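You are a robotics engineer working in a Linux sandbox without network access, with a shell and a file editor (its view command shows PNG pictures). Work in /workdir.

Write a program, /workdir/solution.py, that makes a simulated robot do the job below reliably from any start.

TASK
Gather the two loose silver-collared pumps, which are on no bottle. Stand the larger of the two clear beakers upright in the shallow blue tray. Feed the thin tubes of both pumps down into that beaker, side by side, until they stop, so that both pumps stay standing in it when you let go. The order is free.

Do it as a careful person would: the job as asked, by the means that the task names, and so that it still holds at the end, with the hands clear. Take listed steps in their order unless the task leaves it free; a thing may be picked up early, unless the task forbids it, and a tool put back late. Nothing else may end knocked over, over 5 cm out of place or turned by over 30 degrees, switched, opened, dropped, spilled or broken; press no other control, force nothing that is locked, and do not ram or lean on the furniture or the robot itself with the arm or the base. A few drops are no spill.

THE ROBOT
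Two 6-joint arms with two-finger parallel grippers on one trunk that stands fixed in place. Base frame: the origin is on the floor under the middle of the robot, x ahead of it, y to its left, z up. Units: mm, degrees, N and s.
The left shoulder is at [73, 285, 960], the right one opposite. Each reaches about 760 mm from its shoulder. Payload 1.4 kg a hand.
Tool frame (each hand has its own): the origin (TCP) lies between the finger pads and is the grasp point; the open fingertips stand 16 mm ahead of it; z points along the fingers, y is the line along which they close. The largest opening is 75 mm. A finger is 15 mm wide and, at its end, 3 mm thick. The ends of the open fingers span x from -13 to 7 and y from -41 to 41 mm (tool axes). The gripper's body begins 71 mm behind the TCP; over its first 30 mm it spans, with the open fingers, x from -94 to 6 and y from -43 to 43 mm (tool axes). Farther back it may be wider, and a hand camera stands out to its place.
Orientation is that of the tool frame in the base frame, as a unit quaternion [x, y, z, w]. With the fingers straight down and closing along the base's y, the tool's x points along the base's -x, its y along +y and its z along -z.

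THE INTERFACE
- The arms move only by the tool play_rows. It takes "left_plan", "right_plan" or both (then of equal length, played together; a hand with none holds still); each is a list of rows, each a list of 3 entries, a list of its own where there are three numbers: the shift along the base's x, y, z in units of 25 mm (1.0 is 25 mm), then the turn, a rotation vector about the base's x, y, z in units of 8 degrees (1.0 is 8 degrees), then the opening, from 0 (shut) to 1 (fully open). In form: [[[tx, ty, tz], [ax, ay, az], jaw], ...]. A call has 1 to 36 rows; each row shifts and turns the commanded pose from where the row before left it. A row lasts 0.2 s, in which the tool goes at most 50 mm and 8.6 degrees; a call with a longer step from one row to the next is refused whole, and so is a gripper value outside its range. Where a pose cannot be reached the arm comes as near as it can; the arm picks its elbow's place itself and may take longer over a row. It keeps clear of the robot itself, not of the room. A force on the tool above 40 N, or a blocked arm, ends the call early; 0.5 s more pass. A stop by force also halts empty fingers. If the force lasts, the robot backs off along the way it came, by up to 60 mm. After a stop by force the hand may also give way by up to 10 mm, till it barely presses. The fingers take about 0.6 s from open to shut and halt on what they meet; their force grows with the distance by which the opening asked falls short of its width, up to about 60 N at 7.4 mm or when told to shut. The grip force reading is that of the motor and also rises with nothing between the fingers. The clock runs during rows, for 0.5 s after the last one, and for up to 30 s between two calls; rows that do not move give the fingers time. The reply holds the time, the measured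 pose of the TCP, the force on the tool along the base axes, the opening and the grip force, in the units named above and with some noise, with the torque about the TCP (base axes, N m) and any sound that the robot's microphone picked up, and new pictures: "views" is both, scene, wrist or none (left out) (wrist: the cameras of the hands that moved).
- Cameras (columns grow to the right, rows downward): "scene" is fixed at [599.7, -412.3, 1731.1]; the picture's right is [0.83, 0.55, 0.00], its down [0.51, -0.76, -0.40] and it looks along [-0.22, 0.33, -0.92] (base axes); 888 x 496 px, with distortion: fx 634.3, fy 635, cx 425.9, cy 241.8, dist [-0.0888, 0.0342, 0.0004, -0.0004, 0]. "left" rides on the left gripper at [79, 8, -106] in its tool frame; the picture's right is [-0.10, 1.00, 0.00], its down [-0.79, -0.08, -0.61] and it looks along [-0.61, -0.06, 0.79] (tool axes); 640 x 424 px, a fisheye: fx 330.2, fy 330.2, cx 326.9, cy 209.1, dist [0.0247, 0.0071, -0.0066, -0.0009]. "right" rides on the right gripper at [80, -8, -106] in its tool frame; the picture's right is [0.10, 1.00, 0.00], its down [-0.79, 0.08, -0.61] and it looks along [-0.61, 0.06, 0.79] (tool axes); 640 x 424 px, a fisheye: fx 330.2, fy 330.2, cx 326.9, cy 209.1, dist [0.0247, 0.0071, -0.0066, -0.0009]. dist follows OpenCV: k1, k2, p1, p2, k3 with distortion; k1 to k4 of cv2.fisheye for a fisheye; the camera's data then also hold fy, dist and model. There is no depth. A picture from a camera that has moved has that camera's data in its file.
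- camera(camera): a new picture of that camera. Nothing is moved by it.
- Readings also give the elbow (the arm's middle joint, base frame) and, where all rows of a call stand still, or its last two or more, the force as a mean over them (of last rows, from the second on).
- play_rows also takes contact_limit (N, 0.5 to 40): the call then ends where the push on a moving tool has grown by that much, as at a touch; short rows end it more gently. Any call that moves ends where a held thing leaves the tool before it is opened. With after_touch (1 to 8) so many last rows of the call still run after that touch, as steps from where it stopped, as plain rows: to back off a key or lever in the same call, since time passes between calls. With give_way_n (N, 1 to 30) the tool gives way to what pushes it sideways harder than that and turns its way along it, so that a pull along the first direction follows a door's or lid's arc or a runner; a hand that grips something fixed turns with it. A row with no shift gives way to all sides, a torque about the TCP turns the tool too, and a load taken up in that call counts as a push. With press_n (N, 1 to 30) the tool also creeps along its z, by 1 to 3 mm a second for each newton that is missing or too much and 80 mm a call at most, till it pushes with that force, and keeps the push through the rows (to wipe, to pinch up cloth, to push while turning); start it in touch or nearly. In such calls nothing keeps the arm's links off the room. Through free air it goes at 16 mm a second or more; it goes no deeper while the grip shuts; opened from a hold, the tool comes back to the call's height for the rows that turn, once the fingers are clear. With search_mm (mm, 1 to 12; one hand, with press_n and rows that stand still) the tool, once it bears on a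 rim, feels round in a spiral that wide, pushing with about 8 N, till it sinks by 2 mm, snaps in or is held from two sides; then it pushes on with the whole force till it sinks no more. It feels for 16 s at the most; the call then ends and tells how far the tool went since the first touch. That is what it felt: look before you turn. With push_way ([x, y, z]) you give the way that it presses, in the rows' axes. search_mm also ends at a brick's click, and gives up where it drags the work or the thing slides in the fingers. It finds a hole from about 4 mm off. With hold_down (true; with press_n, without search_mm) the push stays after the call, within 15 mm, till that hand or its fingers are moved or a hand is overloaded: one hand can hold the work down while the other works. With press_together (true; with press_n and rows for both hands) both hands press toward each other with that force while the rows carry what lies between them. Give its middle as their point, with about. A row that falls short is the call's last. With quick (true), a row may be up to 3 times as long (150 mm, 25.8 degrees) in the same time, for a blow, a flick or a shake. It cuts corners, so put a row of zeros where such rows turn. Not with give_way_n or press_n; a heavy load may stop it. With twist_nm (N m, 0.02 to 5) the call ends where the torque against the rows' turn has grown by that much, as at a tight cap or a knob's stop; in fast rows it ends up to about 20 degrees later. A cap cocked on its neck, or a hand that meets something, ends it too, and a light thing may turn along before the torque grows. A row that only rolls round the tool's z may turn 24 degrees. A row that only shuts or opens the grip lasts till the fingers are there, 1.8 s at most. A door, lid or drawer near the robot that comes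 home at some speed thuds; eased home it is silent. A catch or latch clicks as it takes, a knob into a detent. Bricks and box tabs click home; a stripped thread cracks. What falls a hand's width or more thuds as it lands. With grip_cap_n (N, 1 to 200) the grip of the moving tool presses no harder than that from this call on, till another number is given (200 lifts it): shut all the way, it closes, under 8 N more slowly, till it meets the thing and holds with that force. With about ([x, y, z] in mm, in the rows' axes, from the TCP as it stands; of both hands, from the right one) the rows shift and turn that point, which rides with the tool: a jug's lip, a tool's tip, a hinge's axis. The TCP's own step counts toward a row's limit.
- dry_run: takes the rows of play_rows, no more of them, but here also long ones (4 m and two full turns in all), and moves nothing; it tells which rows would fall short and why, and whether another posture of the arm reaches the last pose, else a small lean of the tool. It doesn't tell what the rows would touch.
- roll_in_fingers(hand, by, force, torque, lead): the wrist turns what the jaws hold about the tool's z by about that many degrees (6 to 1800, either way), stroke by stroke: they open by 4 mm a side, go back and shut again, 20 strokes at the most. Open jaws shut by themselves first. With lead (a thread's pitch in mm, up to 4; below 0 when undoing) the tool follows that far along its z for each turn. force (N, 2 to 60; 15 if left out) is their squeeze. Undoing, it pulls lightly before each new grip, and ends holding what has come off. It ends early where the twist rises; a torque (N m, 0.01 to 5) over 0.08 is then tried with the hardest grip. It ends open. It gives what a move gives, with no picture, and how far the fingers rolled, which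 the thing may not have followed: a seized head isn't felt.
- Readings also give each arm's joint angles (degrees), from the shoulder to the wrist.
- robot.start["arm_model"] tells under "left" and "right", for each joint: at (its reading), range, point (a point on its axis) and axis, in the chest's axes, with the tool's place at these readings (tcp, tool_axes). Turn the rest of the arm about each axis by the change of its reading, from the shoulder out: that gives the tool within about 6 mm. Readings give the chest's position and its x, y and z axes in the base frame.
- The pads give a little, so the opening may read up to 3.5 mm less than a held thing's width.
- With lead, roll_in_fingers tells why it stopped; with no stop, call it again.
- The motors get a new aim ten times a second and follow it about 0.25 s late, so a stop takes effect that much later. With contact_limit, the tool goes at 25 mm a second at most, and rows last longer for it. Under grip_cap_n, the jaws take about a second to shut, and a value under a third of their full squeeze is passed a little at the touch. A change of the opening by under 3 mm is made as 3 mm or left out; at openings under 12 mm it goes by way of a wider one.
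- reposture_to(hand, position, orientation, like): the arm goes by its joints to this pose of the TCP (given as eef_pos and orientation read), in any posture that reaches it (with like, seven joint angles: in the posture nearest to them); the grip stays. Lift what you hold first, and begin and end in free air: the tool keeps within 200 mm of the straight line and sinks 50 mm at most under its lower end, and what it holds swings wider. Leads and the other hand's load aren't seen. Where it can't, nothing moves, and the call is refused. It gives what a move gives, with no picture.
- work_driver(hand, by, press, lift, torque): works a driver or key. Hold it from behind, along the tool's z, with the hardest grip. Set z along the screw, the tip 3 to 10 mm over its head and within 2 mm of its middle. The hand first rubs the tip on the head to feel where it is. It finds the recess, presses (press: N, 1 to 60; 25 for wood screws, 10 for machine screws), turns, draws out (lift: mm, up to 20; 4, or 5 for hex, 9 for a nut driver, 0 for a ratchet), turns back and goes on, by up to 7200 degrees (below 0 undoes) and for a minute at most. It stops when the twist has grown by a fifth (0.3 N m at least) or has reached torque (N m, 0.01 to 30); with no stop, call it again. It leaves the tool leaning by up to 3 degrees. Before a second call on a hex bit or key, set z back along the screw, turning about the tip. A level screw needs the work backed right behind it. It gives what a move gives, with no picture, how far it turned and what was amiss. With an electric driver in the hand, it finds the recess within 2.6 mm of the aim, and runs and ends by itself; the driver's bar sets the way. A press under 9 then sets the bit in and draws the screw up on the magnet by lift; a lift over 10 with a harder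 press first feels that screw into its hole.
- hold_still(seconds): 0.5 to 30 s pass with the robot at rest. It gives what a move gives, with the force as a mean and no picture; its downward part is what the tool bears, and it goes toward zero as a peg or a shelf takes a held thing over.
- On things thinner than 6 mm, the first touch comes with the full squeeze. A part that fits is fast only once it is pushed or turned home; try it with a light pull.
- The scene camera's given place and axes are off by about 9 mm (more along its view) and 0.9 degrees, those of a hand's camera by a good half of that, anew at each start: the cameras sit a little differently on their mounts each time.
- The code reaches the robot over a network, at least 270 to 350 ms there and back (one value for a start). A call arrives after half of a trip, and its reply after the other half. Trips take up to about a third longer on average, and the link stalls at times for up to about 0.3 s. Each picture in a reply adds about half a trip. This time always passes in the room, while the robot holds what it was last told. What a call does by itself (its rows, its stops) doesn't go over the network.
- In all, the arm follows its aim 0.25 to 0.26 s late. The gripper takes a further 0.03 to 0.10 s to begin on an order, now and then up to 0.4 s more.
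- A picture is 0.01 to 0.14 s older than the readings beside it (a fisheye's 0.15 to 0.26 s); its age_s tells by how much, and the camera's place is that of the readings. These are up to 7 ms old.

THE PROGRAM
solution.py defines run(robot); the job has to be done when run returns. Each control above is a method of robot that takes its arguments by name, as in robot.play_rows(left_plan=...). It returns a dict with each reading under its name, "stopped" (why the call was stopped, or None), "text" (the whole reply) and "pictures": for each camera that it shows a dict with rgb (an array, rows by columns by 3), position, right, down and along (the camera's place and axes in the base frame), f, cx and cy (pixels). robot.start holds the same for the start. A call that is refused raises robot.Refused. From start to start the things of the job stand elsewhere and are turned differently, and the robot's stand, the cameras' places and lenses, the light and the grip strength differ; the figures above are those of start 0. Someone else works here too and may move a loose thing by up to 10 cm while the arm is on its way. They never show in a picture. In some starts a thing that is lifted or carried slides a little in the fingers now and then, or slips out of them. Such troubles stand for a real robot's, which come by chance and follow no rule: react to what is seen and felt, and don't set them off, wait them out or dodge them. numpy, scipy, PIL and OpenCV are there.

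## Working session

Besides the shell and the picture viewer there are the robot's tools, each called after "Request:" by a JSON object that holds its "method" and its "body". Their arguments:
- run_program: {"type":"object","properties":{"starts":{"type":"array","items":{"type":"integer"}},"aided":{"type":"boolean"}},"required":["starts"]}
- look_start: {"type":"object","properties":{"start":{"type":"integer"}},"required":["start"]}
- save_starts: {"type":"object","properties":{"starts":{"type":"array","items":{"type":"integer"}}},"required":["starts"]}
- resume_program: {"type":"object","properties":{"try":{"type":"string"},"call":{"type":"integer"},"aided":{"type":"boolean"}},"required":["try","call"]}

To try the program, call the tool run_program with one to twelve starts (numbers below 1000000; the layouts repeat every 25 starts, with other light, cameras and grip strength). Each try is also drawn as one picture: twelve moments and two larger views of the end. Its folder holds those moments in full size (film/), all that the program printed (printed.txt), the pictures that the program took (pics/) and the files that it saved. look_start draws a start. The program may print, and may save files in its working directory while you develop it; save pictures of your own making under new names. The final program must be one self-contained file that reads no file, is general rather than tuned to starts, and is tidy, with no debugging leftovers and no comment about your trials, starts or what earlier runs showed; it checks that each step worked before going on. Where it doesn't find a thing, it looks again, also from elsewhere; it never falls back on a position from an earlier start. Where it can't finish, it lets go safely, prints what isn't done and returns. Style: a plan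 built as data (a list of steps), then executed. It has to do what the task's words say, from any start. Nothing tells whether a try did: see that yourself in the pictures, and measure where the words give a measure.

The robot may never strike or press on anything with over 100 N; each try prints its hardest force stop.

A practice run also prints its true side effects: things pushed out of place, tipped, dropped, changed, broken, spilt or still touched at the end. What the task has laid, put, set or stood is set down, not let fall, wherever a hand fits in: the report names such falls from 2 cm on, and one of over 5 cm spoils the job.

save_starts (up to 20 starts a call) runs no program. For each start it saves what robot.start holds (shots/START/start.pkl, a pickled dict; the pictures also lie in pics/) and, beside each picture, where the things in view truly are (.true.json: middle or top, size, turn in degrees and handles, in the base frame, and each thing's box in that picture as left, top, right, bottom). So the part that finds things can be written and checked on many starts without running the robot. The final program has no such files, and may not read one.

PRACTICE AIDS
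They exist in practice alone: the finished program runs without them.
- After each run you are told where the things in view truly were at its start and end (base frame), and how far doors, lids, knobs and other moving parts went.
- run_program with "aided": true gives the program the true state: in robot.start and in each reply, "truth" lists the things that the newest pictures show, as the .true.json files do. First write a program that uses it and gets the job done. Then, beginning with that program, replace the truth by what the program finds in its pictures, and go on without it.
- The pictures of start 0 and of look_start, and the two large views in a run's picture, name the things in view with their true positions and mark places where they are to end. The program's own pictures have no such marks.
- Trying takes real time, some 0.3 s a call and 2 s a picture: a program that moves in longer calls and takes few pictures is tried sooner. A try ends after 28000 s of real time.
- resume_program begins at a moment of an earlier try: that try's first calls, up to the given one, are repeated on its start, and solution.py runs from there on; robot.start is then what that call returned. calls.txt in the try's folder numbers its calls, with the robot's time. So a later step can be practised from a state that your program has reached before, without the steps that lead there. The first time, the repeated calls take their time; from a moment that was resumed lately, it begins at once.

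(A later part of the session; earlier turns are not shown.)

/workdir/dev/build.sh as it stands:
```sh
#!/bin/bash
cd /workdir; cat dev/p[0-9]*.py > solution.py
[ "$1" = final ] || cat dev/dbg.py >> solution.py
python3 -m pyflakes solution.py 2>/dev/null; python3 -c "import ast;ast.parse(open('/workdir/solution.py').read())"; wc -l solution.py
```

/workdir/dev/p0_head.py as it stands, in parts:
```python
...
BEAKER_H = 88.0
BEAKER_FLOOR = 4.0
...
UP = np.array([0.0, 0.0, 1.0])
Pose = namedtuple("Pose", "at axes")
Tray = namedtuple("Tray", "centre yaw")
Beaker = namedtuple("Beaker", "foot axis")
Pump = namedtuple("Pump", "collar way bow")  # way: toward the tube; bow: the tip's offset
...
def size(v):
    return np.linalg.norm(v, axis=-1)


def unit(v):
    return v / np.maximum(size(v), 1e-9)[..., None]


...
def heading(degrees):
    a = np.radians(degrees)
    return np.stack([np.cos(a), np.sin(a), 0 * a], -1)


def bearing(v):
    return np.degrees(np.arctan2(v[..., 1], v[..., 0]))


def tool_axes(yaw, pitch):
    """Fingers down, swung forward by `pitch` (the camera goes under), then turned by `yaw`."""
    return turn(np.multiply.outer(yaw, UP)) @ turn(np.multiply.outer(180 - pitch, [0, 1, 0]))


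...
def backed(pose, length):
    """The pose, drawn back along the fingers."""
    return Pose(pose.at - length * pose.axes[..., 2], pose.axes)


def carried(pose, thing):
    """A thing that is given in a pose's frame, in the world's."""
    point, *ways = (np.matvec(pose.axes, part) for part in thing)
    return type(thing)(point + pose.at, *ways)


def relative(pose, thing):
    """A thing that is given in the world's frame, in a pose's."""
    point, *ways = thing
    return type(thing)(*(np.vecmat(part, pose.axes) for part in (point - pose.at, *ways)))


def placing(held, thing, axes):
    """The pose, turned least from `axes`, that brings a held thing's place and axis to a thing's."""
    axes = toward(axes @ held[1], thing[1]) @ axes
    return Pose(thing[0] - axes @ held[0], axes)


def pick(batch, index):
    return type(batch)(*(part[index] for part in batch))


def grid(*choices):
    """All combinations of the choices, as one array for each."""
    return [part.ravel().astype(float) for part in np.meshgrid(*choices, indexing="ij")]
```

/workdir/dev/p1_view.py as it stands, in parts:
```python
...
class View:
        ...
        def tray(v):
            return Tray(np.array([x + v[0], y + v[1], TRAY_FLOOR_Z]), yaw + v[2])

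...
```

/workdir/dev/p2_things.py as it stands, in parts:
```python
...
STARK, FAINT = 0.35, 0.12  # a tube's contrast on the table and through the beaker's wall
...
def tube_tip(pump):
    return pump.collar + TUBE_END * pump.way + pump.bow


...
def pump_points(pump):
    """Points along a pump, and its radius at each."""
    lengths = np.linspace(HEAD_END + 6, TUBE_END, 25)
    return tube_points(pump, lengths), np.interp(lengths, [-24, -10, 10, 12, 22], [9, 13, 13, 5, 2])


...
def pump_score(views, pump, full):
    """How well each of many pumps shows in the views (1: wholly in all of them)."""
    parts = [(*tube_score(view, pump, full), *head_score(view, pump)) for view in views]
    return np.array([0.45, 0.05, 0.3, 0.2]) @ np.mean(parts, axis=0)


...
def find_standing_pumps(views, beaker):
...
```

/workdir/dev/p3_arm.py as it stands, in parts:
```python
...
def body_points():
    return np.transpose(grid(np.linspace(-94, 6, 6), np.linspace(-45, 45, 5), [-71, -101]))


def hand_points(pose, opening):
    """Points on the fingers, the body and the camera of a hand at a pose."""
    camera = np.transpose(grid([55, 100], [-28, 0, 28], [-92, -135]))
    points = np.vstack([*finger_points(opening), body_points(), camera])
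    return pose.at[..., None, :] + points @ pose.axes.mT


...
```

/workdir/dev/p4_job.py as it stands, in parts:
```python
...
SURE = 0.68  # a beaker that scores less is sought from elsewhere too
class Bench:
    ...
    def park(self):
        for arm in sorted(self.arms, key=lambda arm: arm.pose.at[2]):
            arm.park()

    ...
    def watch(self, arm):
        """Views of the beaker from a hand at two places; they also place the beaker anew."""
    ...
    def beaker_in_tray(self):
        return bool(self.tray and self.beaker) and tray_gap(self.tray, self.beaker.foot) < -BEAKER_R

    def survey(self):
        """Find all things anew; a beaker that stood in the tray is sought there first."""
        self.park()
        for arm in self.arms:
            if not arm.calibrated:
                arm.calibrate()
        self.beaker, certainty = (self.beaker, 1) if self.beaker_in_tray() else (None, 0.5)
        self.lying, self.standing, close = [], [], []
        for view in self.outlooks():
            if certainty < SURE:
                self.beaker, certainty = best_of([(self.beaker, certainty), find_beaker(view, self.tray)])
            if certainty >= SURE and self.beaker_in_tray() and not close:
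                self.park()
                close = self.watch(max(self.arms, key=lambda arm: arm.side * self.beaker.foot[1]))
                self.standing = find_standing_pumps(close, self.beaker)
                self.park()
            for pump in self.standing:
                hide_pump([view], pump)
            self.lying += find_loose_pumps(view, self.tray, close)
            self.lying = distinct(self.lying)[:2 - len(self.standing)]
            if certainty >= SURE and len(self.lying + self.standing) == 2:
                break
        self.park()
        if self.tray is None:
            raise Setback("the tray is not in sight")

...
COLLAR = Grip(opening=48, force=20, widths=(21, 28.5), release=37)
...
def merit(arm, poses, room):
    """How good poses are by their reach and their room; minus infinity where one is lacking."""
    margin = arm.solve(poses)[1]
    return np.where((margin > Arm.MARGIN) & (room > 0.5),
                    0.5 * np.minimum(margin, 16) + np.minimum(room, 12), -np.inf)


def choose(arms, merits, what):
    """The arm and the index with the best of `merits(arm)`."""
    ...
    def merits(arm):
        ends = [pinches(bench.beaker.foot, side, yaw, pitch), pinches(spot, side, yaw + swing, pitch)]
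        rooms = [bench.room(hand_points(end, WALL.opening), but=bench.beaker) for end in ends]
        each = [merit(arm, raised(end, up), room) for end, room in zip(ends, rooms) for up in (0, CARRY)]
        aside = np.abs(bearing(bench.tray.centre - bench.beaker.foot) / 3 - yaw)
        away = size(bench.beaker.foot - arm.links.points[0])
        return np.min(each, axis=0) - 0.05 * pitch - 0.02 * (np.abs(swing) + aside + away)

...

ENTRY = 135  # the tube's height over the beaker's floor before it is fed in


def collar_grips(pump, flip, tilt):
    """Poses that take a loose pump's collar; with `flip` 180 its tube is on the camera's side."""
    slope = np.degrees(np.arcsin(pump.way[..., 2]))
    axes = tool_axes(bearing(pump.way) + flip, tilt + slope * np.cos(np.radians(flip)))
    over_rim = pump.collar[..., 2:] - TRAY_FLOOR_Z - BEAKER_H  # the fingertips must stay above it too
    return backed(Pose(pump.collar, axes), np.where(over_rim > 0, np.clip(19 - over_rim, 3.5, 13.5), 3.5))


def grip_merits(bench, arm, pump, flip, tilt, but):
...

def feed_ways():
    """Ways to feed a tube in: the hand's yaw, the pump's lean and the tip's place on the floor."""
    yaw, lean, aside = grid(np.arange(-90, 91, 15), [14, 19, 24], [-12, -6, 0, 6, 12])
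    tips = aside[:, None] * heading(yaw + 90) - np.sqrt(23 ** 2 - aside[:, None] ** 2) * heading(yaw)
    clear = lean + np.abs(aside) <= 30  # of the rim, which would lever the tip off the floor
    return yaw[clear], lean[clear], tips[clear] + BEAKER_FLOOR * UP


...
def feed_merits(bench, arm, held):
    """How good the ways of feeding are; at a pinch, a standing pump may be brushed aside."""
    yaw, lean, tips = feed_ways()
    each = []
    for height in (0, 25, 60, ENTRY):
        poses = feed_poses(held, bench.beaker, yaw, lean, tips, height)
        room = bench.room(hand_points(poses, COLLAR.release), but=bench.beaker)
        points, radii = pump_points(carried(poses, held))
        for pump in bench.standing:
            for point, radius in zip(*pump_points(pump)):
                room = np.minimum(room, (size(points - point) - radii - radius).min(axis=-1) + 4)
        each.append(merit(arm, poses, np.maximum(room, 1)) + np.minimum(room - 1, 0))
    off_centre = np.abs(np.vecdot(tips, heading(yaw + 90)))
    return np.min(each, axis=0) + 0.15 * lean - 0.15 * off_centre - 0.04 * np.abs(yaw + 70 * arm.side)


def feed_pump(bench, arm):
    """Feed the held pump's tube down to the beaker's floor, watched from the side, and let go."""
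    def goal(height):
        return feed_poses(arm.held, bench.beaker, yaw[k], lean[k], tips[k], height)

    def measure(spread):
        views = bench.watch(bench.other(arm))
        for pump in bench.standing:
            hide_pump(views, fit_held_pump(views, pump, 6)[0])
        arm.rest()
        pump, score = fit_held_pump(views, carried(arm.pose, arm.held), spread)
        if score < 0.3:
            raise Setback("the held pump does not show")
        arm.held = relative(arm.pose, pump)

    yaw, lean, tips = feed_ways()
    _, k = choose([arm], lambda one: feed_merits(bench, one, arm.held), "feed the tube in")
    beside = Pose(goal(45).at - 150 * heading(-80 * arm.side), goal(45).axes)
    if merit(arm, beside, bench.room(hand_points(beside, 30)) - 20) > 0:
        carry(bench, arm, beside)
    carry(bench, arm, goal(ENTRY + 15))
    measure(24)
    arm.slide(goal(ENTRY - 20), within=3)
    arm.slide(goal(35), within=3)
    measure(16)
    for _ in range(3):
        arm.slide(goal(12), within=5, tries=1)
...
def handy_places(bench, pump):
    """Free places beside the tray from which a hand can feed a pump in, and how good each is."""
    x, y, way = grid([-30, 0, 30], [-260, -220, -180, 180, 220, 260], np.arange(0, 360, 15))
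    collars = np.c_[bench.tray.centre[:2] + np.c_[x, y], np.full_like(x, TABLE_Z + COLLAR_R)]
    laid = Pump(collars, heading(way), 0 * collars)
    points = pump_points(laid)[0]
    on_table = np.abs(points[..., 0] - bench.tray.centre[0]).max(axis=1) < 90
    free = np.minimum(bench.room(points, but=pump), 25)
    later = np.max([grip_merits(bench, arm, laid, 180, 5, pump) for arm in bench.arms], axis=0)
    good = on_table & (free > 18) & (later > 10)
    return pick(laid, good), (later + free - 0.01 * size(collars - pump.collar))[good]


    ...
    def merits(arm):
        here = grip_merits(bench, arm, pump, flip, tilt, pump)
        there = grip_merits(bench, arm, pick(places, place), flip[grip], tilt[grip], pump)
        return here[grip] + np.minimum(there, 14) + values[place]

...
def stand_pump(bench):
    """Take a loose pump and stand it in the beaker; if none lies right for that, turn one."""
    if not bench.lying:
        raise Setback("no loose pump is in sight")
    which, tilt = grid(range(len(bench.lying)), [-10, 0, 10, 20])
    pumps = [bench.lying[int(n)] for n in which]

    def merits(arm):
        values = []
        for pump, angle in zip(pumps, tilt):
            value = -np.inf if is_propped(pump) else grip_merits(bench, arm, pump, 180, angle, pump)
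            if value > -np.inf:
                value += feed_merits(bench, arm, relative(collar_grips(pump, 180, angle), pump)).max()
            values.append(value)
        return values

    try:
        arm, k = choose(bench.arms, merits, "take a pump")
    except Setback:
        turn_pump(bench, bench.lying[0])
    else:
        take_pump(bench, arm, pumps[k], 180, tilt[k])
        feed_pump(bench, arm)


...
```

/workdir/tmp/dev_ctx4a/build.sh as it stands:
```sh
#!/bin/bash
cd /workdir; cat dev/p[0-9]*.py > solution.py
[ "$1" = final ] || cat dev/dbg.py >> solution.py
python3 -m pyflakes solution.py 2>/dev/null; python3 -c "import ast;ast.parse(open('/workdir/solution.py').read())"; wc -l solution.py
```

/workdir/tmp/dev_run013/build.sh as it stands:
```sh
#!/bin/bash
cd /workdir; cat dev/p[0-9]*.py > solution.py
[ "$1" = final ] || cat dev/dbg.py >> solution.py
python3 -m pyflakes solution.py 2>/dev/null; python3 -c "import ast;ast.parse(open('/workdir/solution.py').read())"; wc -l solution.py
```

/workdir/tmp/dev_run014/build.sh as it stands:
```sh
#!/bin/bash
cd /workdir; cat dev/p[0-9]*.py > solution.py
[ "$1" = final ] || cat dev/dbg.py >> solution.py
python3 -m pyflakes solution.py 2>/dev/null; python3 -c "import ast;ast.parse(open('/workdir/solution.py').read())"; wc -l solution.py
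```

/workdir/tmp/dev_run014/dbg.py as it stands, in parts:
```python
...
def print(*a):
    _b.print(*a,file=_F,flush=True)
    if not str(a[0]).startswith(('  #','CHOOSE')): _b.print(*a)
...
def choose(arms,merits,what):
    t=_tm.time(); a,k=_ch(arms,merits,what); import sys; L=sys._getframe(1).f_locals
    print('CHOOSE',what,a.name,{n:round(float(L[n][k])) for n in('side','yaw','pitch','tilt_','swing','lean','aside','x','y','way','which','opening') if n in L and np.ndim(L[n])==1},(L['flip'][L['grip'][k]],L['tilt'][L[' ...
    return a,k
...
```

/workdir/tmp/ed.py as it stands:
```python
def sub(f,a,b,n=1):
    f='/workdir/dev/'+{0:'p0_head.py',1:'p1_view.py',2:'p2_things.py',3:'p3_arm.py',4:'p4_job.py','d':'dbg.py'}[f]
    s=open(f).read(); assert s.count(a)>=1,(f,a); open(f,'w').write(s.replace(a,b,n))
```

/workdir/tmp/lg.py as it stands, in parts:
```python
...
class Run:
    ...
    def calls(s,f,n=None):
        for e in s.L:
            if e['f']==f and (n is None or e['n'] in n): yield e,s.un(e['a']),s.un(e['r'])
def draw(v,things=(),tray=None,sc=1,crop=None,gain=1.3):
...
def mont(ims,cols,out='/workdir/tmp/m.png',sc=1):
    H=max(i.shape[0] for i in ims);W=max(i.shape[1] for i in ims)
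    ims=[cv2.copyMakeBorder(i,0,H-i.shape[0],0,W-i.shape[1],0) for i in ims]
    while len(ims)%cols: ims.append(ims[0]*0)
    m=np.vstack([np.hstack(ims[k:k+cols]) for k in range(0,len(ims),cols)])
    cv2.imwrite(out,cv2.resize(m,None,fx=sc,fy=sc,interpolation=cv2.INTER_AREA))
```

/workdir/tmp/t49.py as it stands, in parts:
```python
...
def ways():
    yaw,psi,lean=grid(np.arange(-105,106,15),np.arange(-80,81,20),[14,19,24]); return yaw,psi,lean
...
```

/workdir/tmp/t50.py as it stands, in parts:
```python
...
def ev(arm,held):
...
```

```bash
cd /workdir && cp -r dev tmp/dev_run017 && python3 - <<'E'
exec(open('/workdir/tmp/ed.py').read())
s=open('/workdir/dev/p4_job.py').read()
a=s.index('def feed_ways():'); b=s.index('def feed_pump(')
s=s[:a]+'''def feeds_for(arm):
    """The ways in which an arm may feed a tube in, and how good each is in itself."""
    yaw, swing, lean, aside = grid(-arm.side * np.arange(15, 91, 15), np.arange(-60, 61, 30),
                                   [14, 19, 24], [-12, -6, 0, 6, 12])
    out = heading(yaw + swing)
    tips = aside[:, None] * np.cross(UP, out) - np.sqrt(23 ** 2 - aside[:, None] ** 2) * out
    feeds = Feed(yaw, out, lean, tips + BEAKER_FLOOR * UP)
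    values = 0.15 * (lean - np.abs(aside)) - 0.02 * np.abs(swing) - 0.04 * np.abs(yaw + 70 * arm.side)
    clear = lean + np.abs(aside) <= 30  # of the rim, which would lever the tip off the floor
    return pick(feeds, clear), values[clear]


def feed_poses(held, beaker, feed, height):
    """Poses that hold a leaning pump with its tip at a height over the beaker's floor."""
    tip = beaker.foot + feed.tip + height * UP + 18 * min(height / BEAKER_H, 1) * feed.out
    way = -unit(UP + np.tan(np.radians(feed.lean))[..., None] * feed.out)
    return placing((tube_tip(held), unit(tube_tip(held) - held.collar)), (tip, way),
                   tool_axes(feed.yaw, 90 - feed.lean))


def feed_merits(bench, arm, held):
    """How good an arm's feeds are; the first pump best leans forward, out of the second one's way."""
    feeds, values = feeds_for(arm)
    each = []
    for height in (0, 25, 60, ENTRY):
        poses = feed_poses(held, bench.beaker, feeds, height)
        hand = np.hstack([hand_points(poses, opening) for opening in (0, COLLAR.release)])
        room = bench.room(hand, but=bench.beaker)
        points, radii = pump_points(carried(poses, held))
        for pump in bench.standing:
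            for point, radius in zip(*pump_points(pump)):
                room = np.minimum(room, (size(points - point) - radii - radius).min(axis=-1) + 8)
        each.append(merit(arm, poses, np.maximum(room, 1)) + np.minimum(room - 1, 0))  # a pump gives way
    return np.min(each, axis=0) + values - (0 if bench.standing else 0.06 * np.abs(bearing(feeds.out)))


'''+s[b:]
open('/workdir/dev/p4_job.py','w').write(s)
sub(4,'''ENTRY = 135  # the tube's height over the beaker's floor before it is fed in
''','''Feed = namedtuple("Feed", "yaw out lean tip")  # the hand's yaw; where to and how far the pump leans
ENTRY = 135  # the tube's height over the beaker's floor before it is fed in
''')
sub(4,'''        return feed_poses(arm.held, bench.beaker, yaw[k], lean[k], tips[k], height)''','''        return feed_poses(arm.held, bench.beaker, feed, height)''')
sub(4,'''    yaw, lean, tips = feed_ways()
    _, k = choose([arm], lambda one: feed_merits(bench, one, arm.held), "feed the tube in")
''','''    _, k = choose([arm], lambda one: feed_merits(bench, one, arm.held), "feed the tube in")
    feed = pick(feeds_for(arm)[0], k)
''')
sub(2,'''grid(np.linspace(-94, 6, 6), np.linspace(-45, 45, 5), [-71, -101])''','''grid(np.linspace(-94, 6, 5), np.linspace(-45, 45, 7), [-71, -86, -101])''')
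sub(2,'''grid([55, 100], [-28, 0, 28], [-92, -135])''','''grid([55, 78, 100], [-28, 0, 28], [-92, -113, -135])''')
sub('d','''    print('CHOOSE',what,''','''    if what.startswith('feed'):
        f=pick(feeds_for(a)[0],k); print('CHOOSE',what,a.name,"{'yaw': %d, 'lean': %d} out %.0f aside %.0f merit %.1f"%(f.yaw,f.lean,bearing(f.out),f.tip@np.cross(UP,f.out),merits(a)[k]),'%.1fs'%(_tm.time()-t)); return a,k
    print('CHOOSE',what,''')
E
cat > tmp/t51.py <<'E'
exec(open('tmp/t49.py').read().split('def ways(')[0])
def held_for(t):
    p=Pump(np.array([0,0,793.]),heading(180),np.zeros(3)); return relative(collar_grips(p,180,t),p)
def best(arm,t):
    t0=time.time(); m=feed_merits(b,arm,held_for(t)); k=m.argmax(); f=pick(feeds_for(arm)[0],k)
    return '%s t%d yaw %d out %.0f lean %d aside %.0f merit %.1f'%(arm.name[0],t,f.yaw,bearing(f.out),f.lean,f.tip@np.cross(UP,f.out),m[k])
for xy in ([408,62],[550,-40]):
    b.tray=Tray(np.array([*xy,784.]),90.); b.beaker=Beaker(b.tray.centre,UP); b.standing=[]
    t0=time.time(); print(xy,[best(b.arms[0],t) for t in (-10,0,10)],time.time()-t0)
    for brg in (-40,-20,0,20):
        o=heading(brg); col=b.beaker.foot+26*o+101*UP; tip=b.beaker.foot-32*o+5*UP
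        b.standing=[Pump(col,unit(tip-col),np.zeros(3))]
        t0=time.time(); print('  ',brg,[best(b.arms[1],t) for t in (-10,0,10)],round(time.time()-t0,1))
E
python3 tmp/t51.py
```

```text
[408, 62] ['l t-10 yaw -60 out 0 lean 24 aside 0 merit 22.0', 'l t0 yaw -60 out 0 lean 24 aside 0 merit 22.0', 'l t10 yaw -30 out 0 lean 24 aside 0 merit 21.4'] 0.6361668109893799
   -40 ['r t-10 yaw 75 out 135 lean 24 aside 6 merit 19.8', 'r t0 yaw 60 out 120 lean 24 aside 6 merit 19.2', 'r t10 yaw 30 out 90 lean 24 aside -0 merit 14.8'] 1.8
   -20 ['r t-10 yaw 75 out 135 lean 24 aside 6 merit 19.3', 'r t0 yaw 75 out 135 lean 24 aside 6 merit 19.3', 'r t10 yaw 75 out 135 lean 24 aside 6 merit 19.3'] 1.8
   0 ['r t-10 yaw 75 out 135 lean 24 aside 6 merit 18.8', 'r t0 yaw 75 out 135 lean 24 aside 6 merit 18.8', 'r t10 yaw 75 out 135 lean 24 aside 6 merit 18.8'] 1.8
   20 ['r t-10 yaw 90 out 150 lean 24 aside 6 merit 18.0', 'r t0 yaw 90 out 150 lean 24 aside 6 merit 18.0', 'r t10 yaw 90 out 150 lean 24 aside 6 merit 18.0'] 1.8
[550, -40] ['l t-10 yaw -60 out 0 lean 24 aside 0 merit 22.0', 'l t0 yaw -60 out 0 lean 24 aside 0 merit 22.0', 'l t10 yaw -30 out 0 lean 24 aside 0 merit 21.4'] 0.7184491157531738
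   -40 ['r t-10 yaw 75 out 135 lean 24 aside 6 merit 19.8', 'r t0 yaw 60 out 120 lean 24 aside 6 merit 19.2', 'r t10 yaw 30 out 90 lean 24 aside -0 merit 14.8'] 2.0
   -20 ['r t-10 yaw 75 out 135 lean 24 aside 6 merit 19.3', 'r t0 yaw 75 out 135 lean 24 aside 6 merit 19.3', 'r t10 yaw 75 out 135 lean 24 aside 6 merit 19.3'] 2.0
   0 ['r t-10 yaw 75 out 135 lean 24 aside 6 merit 18.8', 'r t0 yaw 75 out 135 lean 24 aside 6 merit 18.8', 'r t10 yaw 75 out 135 lean 24 aside 6 merit 18.8'] 1.9
   20 ['r t-10 yaw 90 out 150 lean 24 aside 6 merit 18.0', 'r t0 yaw 90 out 150 lean 24 aside 6 merit 17.7', 'r t10 yaw 75 out 135 lean 24 aside 6 merit 17.5'] 1.9Traceback (most recent call last):
  File "<stdin>", line 52, in <module>
  File "<string>", line 3, in sub
AssertionError: ('/workdir/dev/p2_things.py', 'grid(np.linspace(-94, 6, 6), np.linspace(-45, 45, 5), [-71, -101])')
```

```bash
cd /workdir && python3 - <<'E'
exec(open('/workdir/tmp/ed.py').read())
sub(3,'''grid(np.linspace(-94, 6, 6), np.linspace(-45, 45, 5), [-71, -101])''','''grid(np.linspace(-94, 6, 5), np.linspace(-45, 45, 7), [-71, -86, -101])''')
sub(3,'''grid([55, 100], [-28, 0, 28], [-92, -135])''','''grid([55, 78, 100], [-28, 0, 28], [-92, -113, -135])''')
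sub('d','''    print('CHOOSE',what,''','''    if what.startswith('feed'):
        f=pick(feeds_for(a)[0],k); print('CHOOSE',what,a.name,"{'yaw': %d, 'lean': %d} out %.0f aside %.0f merit %.1f"%(f.yaw,f.lean,bearing(f.out),f.tip@np.cross(UP,f.out),merits(a)[k]),'%.1fs'%(_tm.time()-t)); return a,k
    print('CHOOSE',what,''')
E
python3 tmp/t51.py | head -5; dev/build.sh
```

```text
[408, 62] ['l t-10 yaw -60 out 0 lean 24 aside 0 merit 22.0', 'l t0 yaw -60 out 0 lean 24 aside 0 merit 22.0', 'l t10 yaw -45 out -15 lean 24 aside -0 merit 21.1'] 0.7022490501403809
   -40 ['r t-10 yaw 75 out 135 lean 24 aside 6 merit 19.8', 'r t0 yaw 60 out 120 lean 24 aside 6 merit 19.2', 'r t10 yaw 45 out 75 lean 24 aside 6 merit 12.6'] 2.2
   -20 ['r t-10 yaw 75 out 135 lean 24 aside 6 merit 19.3', 'r t0 yaw 75 out 135 lean 24 aside 6 merit 19.3', 'r t10 yaw 75 out 135 lean 24 aside -0 merit 15.4'] 2.2
   0 ['r t-10 yaw 75 out 135 lean 24 aside 6 merit 18.8', 'r t0 yaw 75 out 135 lean 24 aside 6 merit 18.8', 'r t10 yaw 75 out 135 lean 24 aside -0 merit 15.6'] 2.2
   20 ['r t-10 yaw 90 out 150 lean 24 aside 6 merit 18.0', 'r t0 yaw 90 out 150 lean 24 aside 6 merit 18.0', 'r t10 yaw 75 out 135 lean 24 aside -0 merit 15.6'] 2.2
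1419 solution.py
```

Request:
{"method": "run_program", "body": {"starts": [45,6,19], "aided": true}}

```text
start 45: the program ran to its end; ended at 1132 s after 308 calls; force stops 0; side effects: none; picture: runs/018_start45/film.png
truly, at the start (base frame, mm): large beaker middle [467.0, -173.0, 824.0], turned 178.0 degrees; pump tray top [405.0, 55.0, 784.0], turned -5.0 degrees; spare treatment pump middle [418.0, -100.0, 793.0], turned -90.0 degrees; beaker top [467.0, -173.0, 784.0], turned 178.0 degrees; spare treatment pump middle [353.0, 210.0, 793.0], turned 90.0 degrees; first spare pump head middle [345.0, -100.0, 793.0], slid to -0.0 (shut 0.0, open 5.0); pump tray middle [405.0, 55.0, 791.0], turned -5.0 degrees; second spare pump head middle [425.0, 210.0, 793.0], slid to -0.0 (shut 0.0, open 5.0); drip tray middle [675.0, -345.0, 791.0], turned -90.0 degrees; overcap middle [727.0, -397.0, 927.0], turned -90.0 degrees; clear lotion sample bottle pump head middle [727.0, -397.0, 929.0], slid to -0.0 (shut 0.0, open 5.0); treatment pump middle [727.0, -397.0, 857.0], turned -90.0 degrees; round bottle middle [658.0, 16.0, 799.0], turned 103.0 degrees; lotion sample bottle middle [727.0, -397.0, 846.0], turned -90.0 degrees; round bottle middle [617.0, 161.0, 799.0], turned 2.0 degrees
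truly, at the end (base frame, mm): large beaker middle [418.0, 62.0, 828.0], turned -178.0 degrees; pump tray top [405.0, 55.0, 784.0], turned -5.0 degrees; spare treatment pump middle [411.0, 66.0, 845.0], turned 150.0 degrees; beaker top [418.0, 62.0, 788.0], turned -178.0 degrees; spare treatment pump middle [423.0, 68.0, 846.0], turned -12.0 degrees; first spare pump head middle [375.0, 87.0, 904.0], slid to -0.0 (shut 0.0, open 5.0); overcap middle [603.0, 485.0, 914.0], turned -78.0 degrees; clear square bottle pump head middle [603.0, 485.0, 916.0], slid to -0.0 (shut 0.0, open 5.0); short treatment pump middle [603.0, 485.0, 848.0], turned -78.0 degrees; second spare pump head middle [457.0, 64.0, 910.0], slid to -0.0 (shut 0.0, open 5.0); square bottle middle [603.0, 485.0, 838.0], turned -78.0 degrees; pump tray middle [405.0, 55.0, 791.0], turned -5.0 degrees
truly, parts that move: first spare pump head slides from 0 (shut) to 5 (open) mm: -0 at the start, -0 to -0 on the way, -0 at the end; second spare pump head slides from 0 (shut) to 5 (open) mm: -0 at the start, -0 to -0 on the way, -0 at the end; clear lotion sample bottle pump head slides from 0 (shut) to 5 (open) mm: -0 at the start, -0 to -0 on the way, -0 at the end; clear square bottle pump head slides from 0 (shut) to 5 (open) mm: -0 at the start, -0 to -0 on the way, -0 at the end; clear round bottle pump head slides from 0 (shut) to 5 (open) mm: -0 at the start, -0 to -0 on the way, -0 at the end
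Setback: there is no way to turn the pump round
Setback: there is no way to turn the pump round
Setback: no loose pump is in sight
Setback: there is no way to turn the pump round
Setback: no loose pump is in sight
Setback: there is no way to turn the pump round
Setback: there is no way to turn the pump round
Setback: there is no way to turn the pump round
Setback: no loose pump is in sight
Setback: there is no way to turn the pump round
Not done: stand the second pump in the beaker
calls 308 pics 114 clock 1132.2

start 6: the program ran to its end; ended at 481 s after 147 calls; force stops 0; side effects: none; picture: runs/018_start6/film.png
truly, at the start (base frame, mm): large beaker middle [507.0, -234.0, 824.0], turned -13.0 degrees; pump tray top [461.0, -7.0, 784.0], turned -177.0 degrees; spare treatment pump middle [468.0, -150.0, 793.0], turned -90.0 degrees; beaker top [507.0, -234.0, 784.0], turned -13.0 degrees; spare treatment pump middle [403.0, 160.0, 793.0], turned 90.0 degrees; first spare pump head middle [395.0, -150.0, 793.0], slid to -0.0 (shut 0.0, open 5.0); pump tray middle [461.0, -7.0, 791.0], turned -177.0 degrees; second spare pump head middle [475.0, 160.0, 793.0], slid to -0.0 (shut 0.0, open 5.0); round bottle middle [667.0, 111.0, 799.0], turned 2.0 degrees
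truly, at the end (base frame, mm): large beaker middle [464.0, -6.0, 828.0], turned -11.0 degrees; pump tray top [461.0, -7.0, 784.0], turned -177.0 degrees; spare treatment pump middle [460.0, -9.0, 847.0], turned -165.0 degrees; beaker top [464.0, -6.0, 788.0], turned -11.0 degrees; spare treatment pump middle [469.0, -3.0, 845.0], turned -41.0 degrees; first spare pump head middle [436.0, 20.0, 909.0], slid to -0.0 (shut 0.0, open 5.0); overcap middle [653.0, 435.0, 914.0], turned -78.0 degrees; clear square bottle pump head middle [653.0, 435.0, 916.0], slid to -0.0 (shut 0.0, open 5.0)
truly, parts that move: first spare pump head slides from 0 (shut) to 5 (open) mm: -0 at the start, -0 to -0 on the way, -0 at the end; second spare pump head slides from 0 (shut) to 5 (open) mm: -0 at the start, -0 to -0 on the way, -0 at the end; clear square bottle pump head slides from 0 (shut) to 5 (open) mm: -0 at the start, -0 to -0 on the way, -0 at the end; clear lotion sample bottle pump head slides from 0 (shut) to 5 (open) mm: -0 at the start, -0 to -0 on the way, -0 at the end; clear round bottle pump head slides from 0 (shut) to 5 (open) mm: -0 at the start, -0 to -0 on the way, -0 at the end
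The job is done.
calls 147 pics 46 clock 481.1

start 19: the program ran to its end; ended at 490 s after 159 calls; force stops 0; side effects: none; picture: runs/018_start19/film.png
truly, at the start (base frame, mm): large beaker middle [539.0, -292.0, 824.0], turned 92.0 degrees; pump tray top [530.0, -40.0, 784.0], turned 0.0 degrees; spare treatment pump middle [518.0, -200.0, 793.0], turned -90.0 degrees; beaker top [539.0, -292.0, 784.0], turned 92.0 degrees; spare treatment pump middle [453.0, 110.0, 793.0], turned 90.0 degrees; pump tray middle [530.0, -40.0, 791.0], turned 0.0 degrees; second spare pump head middle [525.0, 110.0, 793.0], slid to -0.0 (shut 0.0, open 5.0); first spare pump head middle [445.0, -200.0, 793.0], slid to -0.0 (shut 0.0, open 5.0)
truly, at the end (base frame, mm): large beaker middle [535.0, -35.0, 828.0], turned 90.0 degrees; pump tray top [530.0, -40.0, 784.0], turned 0.0 degrees; spare treatment pump middle [528.0, -39.0, 845.0], turned 108.0 degrees; beaker top [535.0, -35.0, 788.0], turned 90.0 degrees; spare treatment pump middle [541.0, -32.0, 846.0], turned -14.0 degrees
truly, parts that move: second spare pump head slides from 0 (shut) to 5 (open) mm: -0 at the start, -0 to -0 on the way, -0 at the end; first spare pump head slides from 0 (shut) to 5 (open) mm: -0 at the start, -0 to -0 on the way, -0 at the end; clear lotion sample bottle pump head slides from 0 (shut) to 5 (open) mm: -0 at the start, -0 to -0 on the way, -0 at the end; clear square bottle pump head slides from 0 (shut) to 5 (open) mm: -0 at the start, -0 to -0 on the way, -0 at the end
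The job is done.
calls 159 pics 46 clock 489.7
```

```bash
cd /workdir && sed -n '/CHOOSE feed the tube in right/,$p' runs/018_start45/dbg.txt | cut -c1-150 | sed -n 1,32p; grep -h "fit_standing" runs/018_start{6,19}/dbg.txt | cut -c1-130 | awk '$4>0.3'; n=$(grep fit_standing runs/018_start45/dbg.txt | sed -n 6p | awk '{print substr($1,2)}'); cat > tmp/t52.py <<'E'
exec(open('tmp/lg.py').read())
ims=[]
for run,ns in [a.split(':') for a in sys.argv[1:]]:
    R=Run('runs/'+run)
    for n in map(int,ns.split(',')):
        L=list(R.calls('fit_standing_pump',[n])); e,a,r=L[-1]
        for v in a[0]: ims.append(draw(v,[l[2][0] for l in L],sc=2.6,crop=(a[1].foot+60*UP,400,460)))
mont(ims,4)
E
python3 tmp/t52.py 018_start45:$n 018_start6:$(grep fit_standing runs/018_start6/dbg.txt | tail -1 | awk '{print substr($1,2)}')
```

```text
CHOOSE feed the tube in right {'yaw': 90, 'lean': 24} out 150 aside 6 merit 20.5 1.5s
  #116 carry from 839 at 839 to 936 (0.0s)
  #117 carry from 940 at 940 to 1041 (0.0s)
  #122 t387 fit_beaker 0.72 foot [410.4  64.1 784. ] err [-0.4  1.   0. ] tilt 0/0 (0.2s)
  #122 t387 fit_held_pump 0.90 collar [436.1  65.4 887.5] brg 178 el -63 bow 6 err [-0.6  0.6  0. ] way [ 1.3 -0.3 -0.7] (0.6s)
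  #123 t389 fit_held_pump 0.99 collar [ 370.4   78.8 1029.9] brg -28 el -68 bow 5 err [-0.2 -1.3 -0.6] way [ 2.   6.2 -0.7] (0.7s)
  #131 t407 fit_beaker 0.69 foot [410.3  63.5 784. ] err [-0.4  0.3  0. ] tilt 0/0 (0.2s)
  #131 t407 fit_held_pump 0.92 collar [436.1  65.5 887.9] brg 179 el -63 bow 6 err [-0.6  0.6  0.4] way [ 2.2 -1.5 -1.2] (0.7s)
  #132 t409 fit_held_pump 0.64 collar [378.2  77.2 923. ] brg -38 el -62 bow 7 err [-2.2  2.1 -3.4] way [ 7.7 -7.4  5. ] (0.6s)
  #134 slide right calls 1 miss [0.3 0.4 3.7] w 26.2
  #138 t422 fit_beaker 0.64 foot [410.9  63.3 784. ] err [0.1 0.1 0. ] tilt 0/0 (0.2s)
  #138 t422 fit_held_pump 0.86 collar [436.2  65.3 888. ] brg 178 el -63 bow 5 err [-0.6  0.5  0.5] way [ 1.4 -0.6 -0.7] (0.7s)
  #139 t424 fit_held_pump 0.37 collar [387.1  71.3 905.3] brg -40 el -67 bow 7 err [-2.8  3.1  8.3] way [ 1.7 -6.3  2. ] (0.7s)
  #141 slide right calls 2 miss [2.1 2.3 6.4] w 26.2
  #145 t438 fit_beaker 0.61 foot [413.1  65.3 784. ] err [-0.6  1.1  0. ] tilt 0/0 (0.3s)
  #145 t438 fit_held_pump 0.80 collar [437.1  66.1 888.1] brg 178 el -65 bow 7 err [-3.6 -0.4  0.6] way [ 4.7  0.6 -2.4] (0.7s)
  #146 t441 fit_held_pump 0.32 collar [388.4  72.1 902.9] brg -34 el -66 bow 6 err [-5.   3.8 12.4] way [-0.3 -5.   1. ] (0.7s)
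  #148 slide right calls 2 miss [ 4.2  3.8 10.2] w 26.2
  #152 t454 fit_beaker 0.60 foot [422.8  70.  784. ] err [2.  0.8 0. ] tilt 0/0 (0.3s)
  #152 t454 fit_held_pump 0.55 collar [439.7  70.  881.9] brg 178 el -65 bow 7 err [-8.  -2.3 -5.6] way [ 6.   1.9 -3. ] (0.7s)
  #153 t456 fit_held_pump 0.30 collar [392.4  75.6 902.8] brg -30 el -66 bow 7 err [-5.5  3.1 13.1] way [-0.6 -3.1  0.4] (0.8s)
  #161 t486 register [ -2.7   0.5 -16.2  -0.   -0.1  -0. ] (0.1s)
  #165 t500 fit_beaker 0.71 foot [421.6  69.6 784. ] err [0.8 0.3 0. ] tilt 0/0 (0.3s)
  #165 t500 fit_standing_pump 0.76 collar [446.6  72.  888. ] brg 173 el -62 bow 5 err [-1.1 -0.9  0.4] way [ 0.8 -0.3 -0.5] (1.1s)
  #165 t500 fit_standing_pump 0.33 collar [390.3  89.2 885.6] brg -27 el -56 bow 5 err [0.1 2.8 2.5] way [ 0.8  4.4 -1. ] (1.0s)
  #166 t508 find_loose_pumps none (0.5s)
  #168 t516 find_loose_pumps none (0.2s)
  #170 t521 find_loose_pumps collar [506.7  26.4 797. ] brg 79 el 0 bow 8 err [ 58.9 -46.5 -90.5] way [ 74.8 104.4  99.5] (1.6s)
Setback: there is no way to turn the pump round
  #172 t527 register [ -2.8   0.5 -16.4  -0.   -0.1   0. ] (0.2s)
  #176 t556 fit_beaker 0.70 foot [421.1  70.  784. ] err [0.3 0.8 0. ] tilt 0/0 (0.3s)
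  #176 t556 fit_standing_pump 0.76 collar [446.5  72.4 888.3] brg 174 el -63 bow 5 err [-1.3 -0.5  0.7] way [ 1.5 -1.2 -0.8] (1.0s)
  #76 t228 fit_standing_pump 0.92 collar [485.7  15.7 887.9] brg -172 el -63 bow 4 err [-0.5  0.3  1.6] way [-0.5 -1.2  0.3] (1.5s
  #102 t325 fit_standing_pump 0.92 collar [486.   15.7 887.5] brg -171 el -64 bow 6 err [-0.1  0.2  1.3] way [ 1.4 -1.7 -0.6] (1.5
  #146 t473 fit_standing_pump 0.83 collar [485.7  16.3 887.7] brg -172 el -63 bow 6 err [-0.5 -0.1  1.5] way [ 1.  -1.3 -0.4] (1.0
  #146 t473 fit_standing_pump 0.60 collar [439.2  26.  887.9] brg -51 el -59 bow 6 err [-1.1 -0.2  0.6] way [-2.1 -0.2 -0.7] (0.9s
  #80 t235 fit_standing_pump 0.85 collar [581.9 -31.1 888.5] brg -174 el -62 bow 5 err [-1.9 -1.6  1.1] way [-0.1  0.1  0.1] (1.6s
  #111 t332 fit_standing_pump 0.85 collar [582.5 -30.5 888. ] brg -175 el -63 bow 7 err [-1.4 -1.1  0.5] way [ 1.1  0.8 -0.6] (1.0
  #158 t481 fit_standing_pump 0.88 collar [531.3 -29.2 887.9] brg -33 el -63 bow 7 err [-0.3 -0.9  0.6] way [-1.4 -1.  -0.3] (1.0s
  #158 t481 fit_standing_pump 0.83 collar [582.8 -30.1 887.8] brg -173 el -63 bow 5 err [-1.1 -0.6  0.3] way [ 0.7 -1.  -0.3] (1.0
```

View /workdir/tmp/m.png

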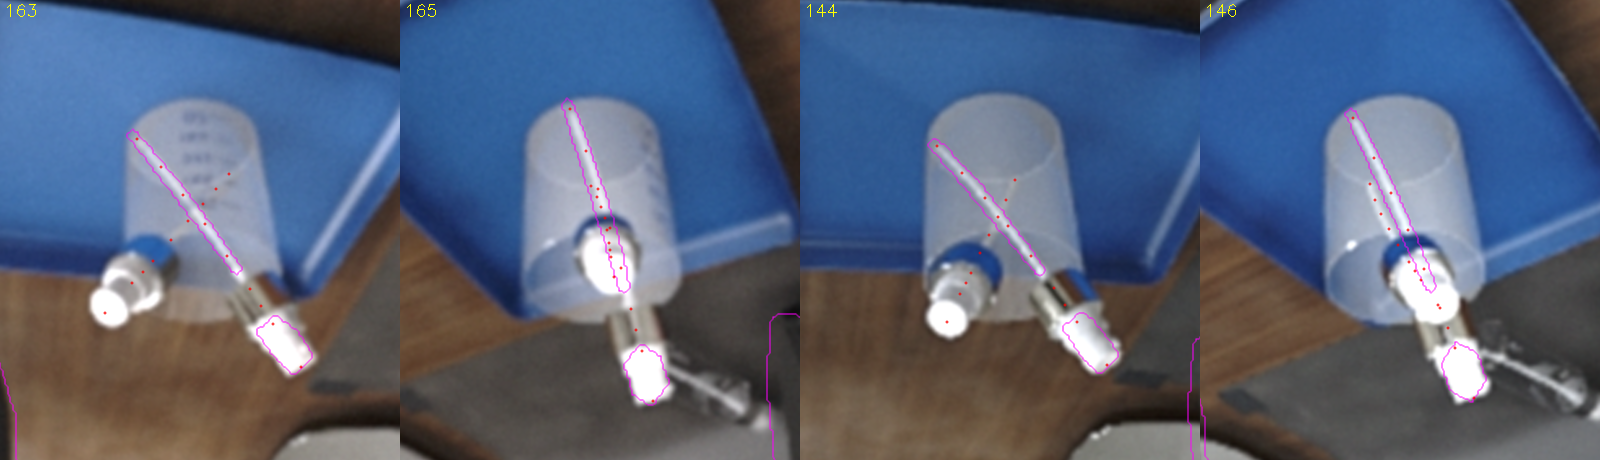

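```bash
cd /workdir && cat > tmp/t53.py <<'E'
src=open('tmp/t50.py').read()
exec(src.split('for brg in')[0])
for brg in (-85,-70,-55):
    o=heading(brg); col=b.beaker.foot+26*o+103*UP; tip=b.beaker.foot-32*o+5*UP
    b.standing=[Pump(col,unit(tip-col),np.zeros(3))]
    for t in (-10,-20,-30):
        yaw,psi,lean,H,C,T,E,m=ev(b.arms[1],held_for(t)); s='%4d t%3d'%(brg,t)
        for y in (45,60,75,90):
          for l in (19,24):
            k=np.flatnonzero((yaw==y)&(psi==0)&(lean==l))[0]
            s+=' | y%d l%d H%3.0f C%3.0f E%3.0f'%(y,l,H[k],C[k],E[k])
        print(s)
# grips with negative tilt at handy places
for xy in ([408,62],[480,10],[550,-40]):
    b.tray=Tray(np.array([*xy,784.]),90.); b.beaker=Beaker(b.tray.centre,UP); b.standing=[]
    for t in (0,-10,-20,-30):
        way=np.arange(-150,181,15.); col=np.tile([xy[0],xy[1]-190,793.],(len(way),1))
        g=grip_merits(b,b.arms[1],Pump(col,heading(way),0*col),180,t,None)
        print(xy,t,{int(w):int(v) for w,v in zip(way,g) if v>0})
E
python3 tmp/t53.py
```

```text
 -85 t-10 | y45 l19 H -7 C  6 E 12 | y45 l24 H -3 C 13 E  7 | y60 l19 H -5 C  7 E 12 | y60 l24 H -1 C 15 E  7 | y75 l19 H -5 C  8 E 12 | y75 l24 H  2 C 16 E  7 | y90 l19 H -2 C  8 E 12 | y90 l24 H  4 C 16 E  7
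 -85 t-20 | y45 l19 H -2 C  6 E 11 | y45 l24 H  5 C 13 E  6 | y60 l19 H  2 C  7 E 11 | y60 l24 H  9 C 15 E  6 | y75 l19 H  4 C  8 E 11 | y75 l24 H 13 C 16 E  6 | y90 l19 H  6 C  8 E 11 | y90 l24 H 14 C 16 E  6
 -85 t-30 | y45 l19 H  4 C  6 E 11 | y45 l24 H 12 C 13 E  5 | y60 l19 H 10 C  7 E 11 | y60 l24 H 17 C 15 E  5 | y75 l19 H 13 C  8 E 11 | y75 l24 H 20 C 16 E  5 | y90 l19 H 14 C  8 E 11 | y90 l24 H 22 C 16 E  5
 -70 t-10 | y45 l19 H -8 C  4 E 12 | y45 l24 H -7 C 10 E  7 | y60 l19 H -7 C  6 E 12 | y60 l24 H -3 C 13 E  7 | y75 l19 H -5 C  7 E 12 | y75 l24 H -1 C 15 E  7 | y90 l19 H -5 C  8 E 12 | y90 l24 H  2 C 16 E  7
 -70 t-20 | y45 l19 H -6 C  4 E 11 | y45 l24 H -1 C 10 E  6 | y60 l19 H -2 C  6 E 11 | y60 l24 H  5 C 13 E  6 | y75 l19 H  2 C  7 E 11 | y75 l24 H  9 C 15 E  6 | y90 l19 H  4 C  8 E 11 | y90 l24 H 13 C 16 E  6
 -70 t-30 | y45 l19 H -1 C  4 E 11 | y45 l24 H  5 C 10 E  5 | y60 l19 H  4 C  6 E 11 | y60 l24 H 12 C 13 E  5 | y75 l19 H 10 C  7 E 11 | y75 l24 H 17 C 15 E  5 | y90 l19 H 13 C  8 E 11 | y90 l24 H 20 C 16 E  5
 -55 t-10 | y45 l19 H -8 C  2 E 12 | y45 l24 H -9 C  7 E  7 | y60 l19 H -8 C  4 E 12 | y60 l24 H -7 C 10 E  7 | y75 l19 H -7 C  6 E 12 | y75 l24 H -3 C 13 E  7 | y90 l19 H -5 C  7 E 12 | y90 l24 H -1 C 15 E  7
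 -55 t-20 | y45 l19 H -6 C  2 E 11 | y45 l24 H -4 C  7 E  6 | y60 l19 H -6 C  4 E 11 | y60 l24 H -1 C 10 E  6 | y75 l19 H -2 C  6 E 11 | y75 l24 H  5 C 13 E  6 | y90 l19 H  2 C  7 E 11 | y90 l24 H  9 C 15 E  6
 -55 t-30 | y45 l19 H -4 C  2 E 11 | y45 l24 H -1 C  7 E  5 | y60 l19 H -1 C  4 E 11 | y60 l24 H  5 C 10 E  5 | y75 l19 H  4 C  6 E 11 | y75 l24 H 12 C 13 E  5 | y90 l19 H 10 C  7 E 11 | y90 l24 H 17 C 15 E  5
[408, 62] 0 {-150: 20, -135: 20, -120: 20, -105: 20, -90: 20, -75: 20, -60: 20, -45: 19, 90: 15, 105: 20, 120: 20, 135: 20, 150: 20, 165: 20, 180: 20}
[408, 62] -10 {-120: 13, -105: 15, -90: 18, -75: 18, -60: 18, -45: 18, 90: 15, 105: 18, 120: 18, 135: 18, 150: 17, 165: 14}
[408, 62] -20 {-75: 16, -60: 16, -45: 16, -30: 11, 90: 15, 105: 16, 120: 16, 135: 14}
[408, 62] -30 {-75: 9, -60: 6, -45: 6, -30: 6, 90: 14, 105: 14, 120: 14}
[480, 10] 0 {-150: 17, -135: 18, -120: 18, -105: 19, -90: 20, -75: 20, -60: 20, 90: 20, 105: 20, 120: 20, 135: 19, 150: 18, 165: 18, 180: 17}
[480, 10] -10 {-90: 15, -75: 18, -60: 18, -45: 13, 75: 12, 90: 18, 105: 18, 120: 16}
[480, 10] -20 {-75: 16, -60: 16, -45: 13, 75: 12, 90: 16, 105: 16}
[480, 10] -30 {-75: 9, -60: 6, -45: 4, 75: 11, 90: 14, 105: 13}
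[550, -40] 0 {-75: 15, -60: 17, 75: 16, 90: 15}
[550, -40] -10 {-75: 14, -60: 17, 75: 16, 90: 15}
[550, -40] -20 {-75: 13, -60: 16, 75: 15, 90: 13}
[550, -40] -30 {-60: 6, 75: 14, 90: 11}
```

```bash
cd /workdir && python3 - <<'E'
exec(open('/workdir/tmp/ed.py').read())
s=open('/workdir/dev/p4_job.py').read()
a=s.index('def feeds_for('); b=s.index('def feed_pump(')
s=s[:a]+'''def feeds_for(arm):
    """The ways in which an arm may feed a tube in, and how good each is in itself."""
    yaw, lean, aside = grid(-arm.side * np.arange(0, 91, 15), [14, 19, 24], [-12, -6, 0, 6, 12])
    tips = aside[:, None] * heading(yaw + 90) - np.sqrt(23 ** 2 - aside[:, None] ** 2) * heading(yaw)
    values = 0.15 * (lean - np.abs(aside)) - 0.04 * np.abs(yaw + 70 * arm.side)
    clear = lean + np.abs(aside) <= 30  # of the rim, which would lever the tip off the floor
    return pick(Feed(yaw, lean, tips + BEAKER_FLOOR * UP), clear), values[clear]


def feed_poses(held, beaker, feed, height):
    """Poses that hold a pump, leaning away from the hand, with its tip at a height in the beaker."""
    axes = tool_axes(feed.yaw, 90 - feed.lean)
    inward = 18 * min(height / BEAKER_H, 1) * heading(feed.yaw)
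    return placing((tube_tip(held), unit(tube_tip(held) - held.collar)),
                   (beaker.foot + feed.tip + height * UP + inward, axes[..., 0]), axes)


def feed_merits(bench, arm, held):
    """How good an arm's feeds are; at a pinch, a standing pump may be brushed aside."""
    feeds, values = feeds_for(arm)
    each = []
    for height in (0, 25, 60, ENTRY):
        poses = feed_poses(held, bench.beaker, feeds, height)
        hand = np.hstack([hand_points(poses, opening) for opening in (0, COLLAR.release)])
        room = bench.room(hand, but=bench.beaker)
        points, radii = pump_points(carried(poses, held))
        for pump in bench.standing:
            for point, radius in zip(*pump_points(pump)):
                room = np.minimum(room, (size(points - point) - radii - radius).min(axis=-1) + 8)
        each.append(merit(arm, poses, np.maximum(room, 1)) + np.minimum(room - 1, 0))
    return np.min(each, axis=0) + values


'''+s[b:]
open('/workdir/dev/p4_job.py','w').write(s)
sub(4,'''Feed = namedtuple("Feed", "yaw out lean tip")  # the hand's yaw; where to and how far the pump leans
''','''Feed = namedtuple("Feed", "yaw lean tip")  # of the hand, of the pump, and from the beaker's foot
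''')
sub(4,'''ENTRY = 135  # the tube's height over the beaker's floor before it is fed in
''','''ENTRY = 135  # the tube's height over the beaker's floor before it is fed in
STEEP = -20  # the tilt of a grip that keeps the feeding hand above a pump that stands already
''')
sub(4,'''grid(range(len(bench.lying)), [-10, 0, 10, 20])''','''grid(range(len(bench.lying)), [STEEP, -10, 0, 10, 20])''')
sub(4,'''    later = np.max([grip_merits(bench, arm, laid, 180, 5, pump) for arm in bench.arms], axis=0)
''','''    later = np.max([grip_merits(bench, arm, laid, 180, tilt, pump) + bonus
                    for arm in bench.arms for tilt, bonus in ((0, 0), (STEEP, 8))], axis=0)
''')
sub(4,'''    return backed(Pose(pump.collar, axes), np.where(over_rim > 0, np.clip(19 - over_rim, 3.5, 13.5), 3.5))''',
'''    shy = np.where(over_rim > 0, np.clip(19 - over_rim, 4, 13.5), 3.5 + 0.07 * np.abs(tilt)[..., None])
    return backed(Pose(pump.collar, axes), shy)''')
sub(4,'''        self.lying, self.standing, close = [], [], []
''','''        self.lying, self.standing, close, watchers = [], [], [], list(self.arms)
''')
sub(4,'''            if certainty >= SURE and self.beaker_in_tray() and not close:
                self.park()
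                close = self.watch(max(self.arms, key=lambda arm: arm.side * self.beaker.foot[1]))
                self.standing = find_standing_pumps(close, self.beaker)
''','''            if certainty >= SURE and self.beaker_in_tray() and watchers:
                watchers.sort(key=lambda arm: arm.side * self.beaker.foot[1])
                self.park()
                close = self.watch(watchers.pop())
                self.standing = max(find_standing_pumps(close, self.beaker), self.standing, key=len)
''')
sub('d',"f.yaw,f.lean,bearing(f.out),f.tip@np.cross(UP,f.out)","f.yaw,f.lean,f.yaw,f.tip@heading(f.yaw+90)")
E
dev/build.sh
cat > tmp/t54.py <<'E'
exec(open('tmp/lg.py').read())
R=Run('runs/018_start45'); ims=[]
for e,a,r in R.calls('find_loose_pumps'):
    if e['n']>166 and r and len(ims)<4:
        ims.append(draw(a[0],r,sc=1)); print(e['n'],[(p.collar,round(bearing(p.way))) for p in r],[round(float(pump_score([a[0]],Pump(*(x[None] for x in p)),STARK)[0]),2) for p in r])
mont(ims,2)
E
python3 tmp/t54.py
```

```text
1420 solution.py
170 [(array([506.7,  26.4, 797. ]), 79)] [0.66]
181 [(array([506.4,  26.2, 797. ]), 79)] [0.67]
212 [(array([506.6,  26.7, 797. ]), 79)] [0.65]
243 [(array([506.7,  27.1, 797. ]), 79)] [0.65]
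```

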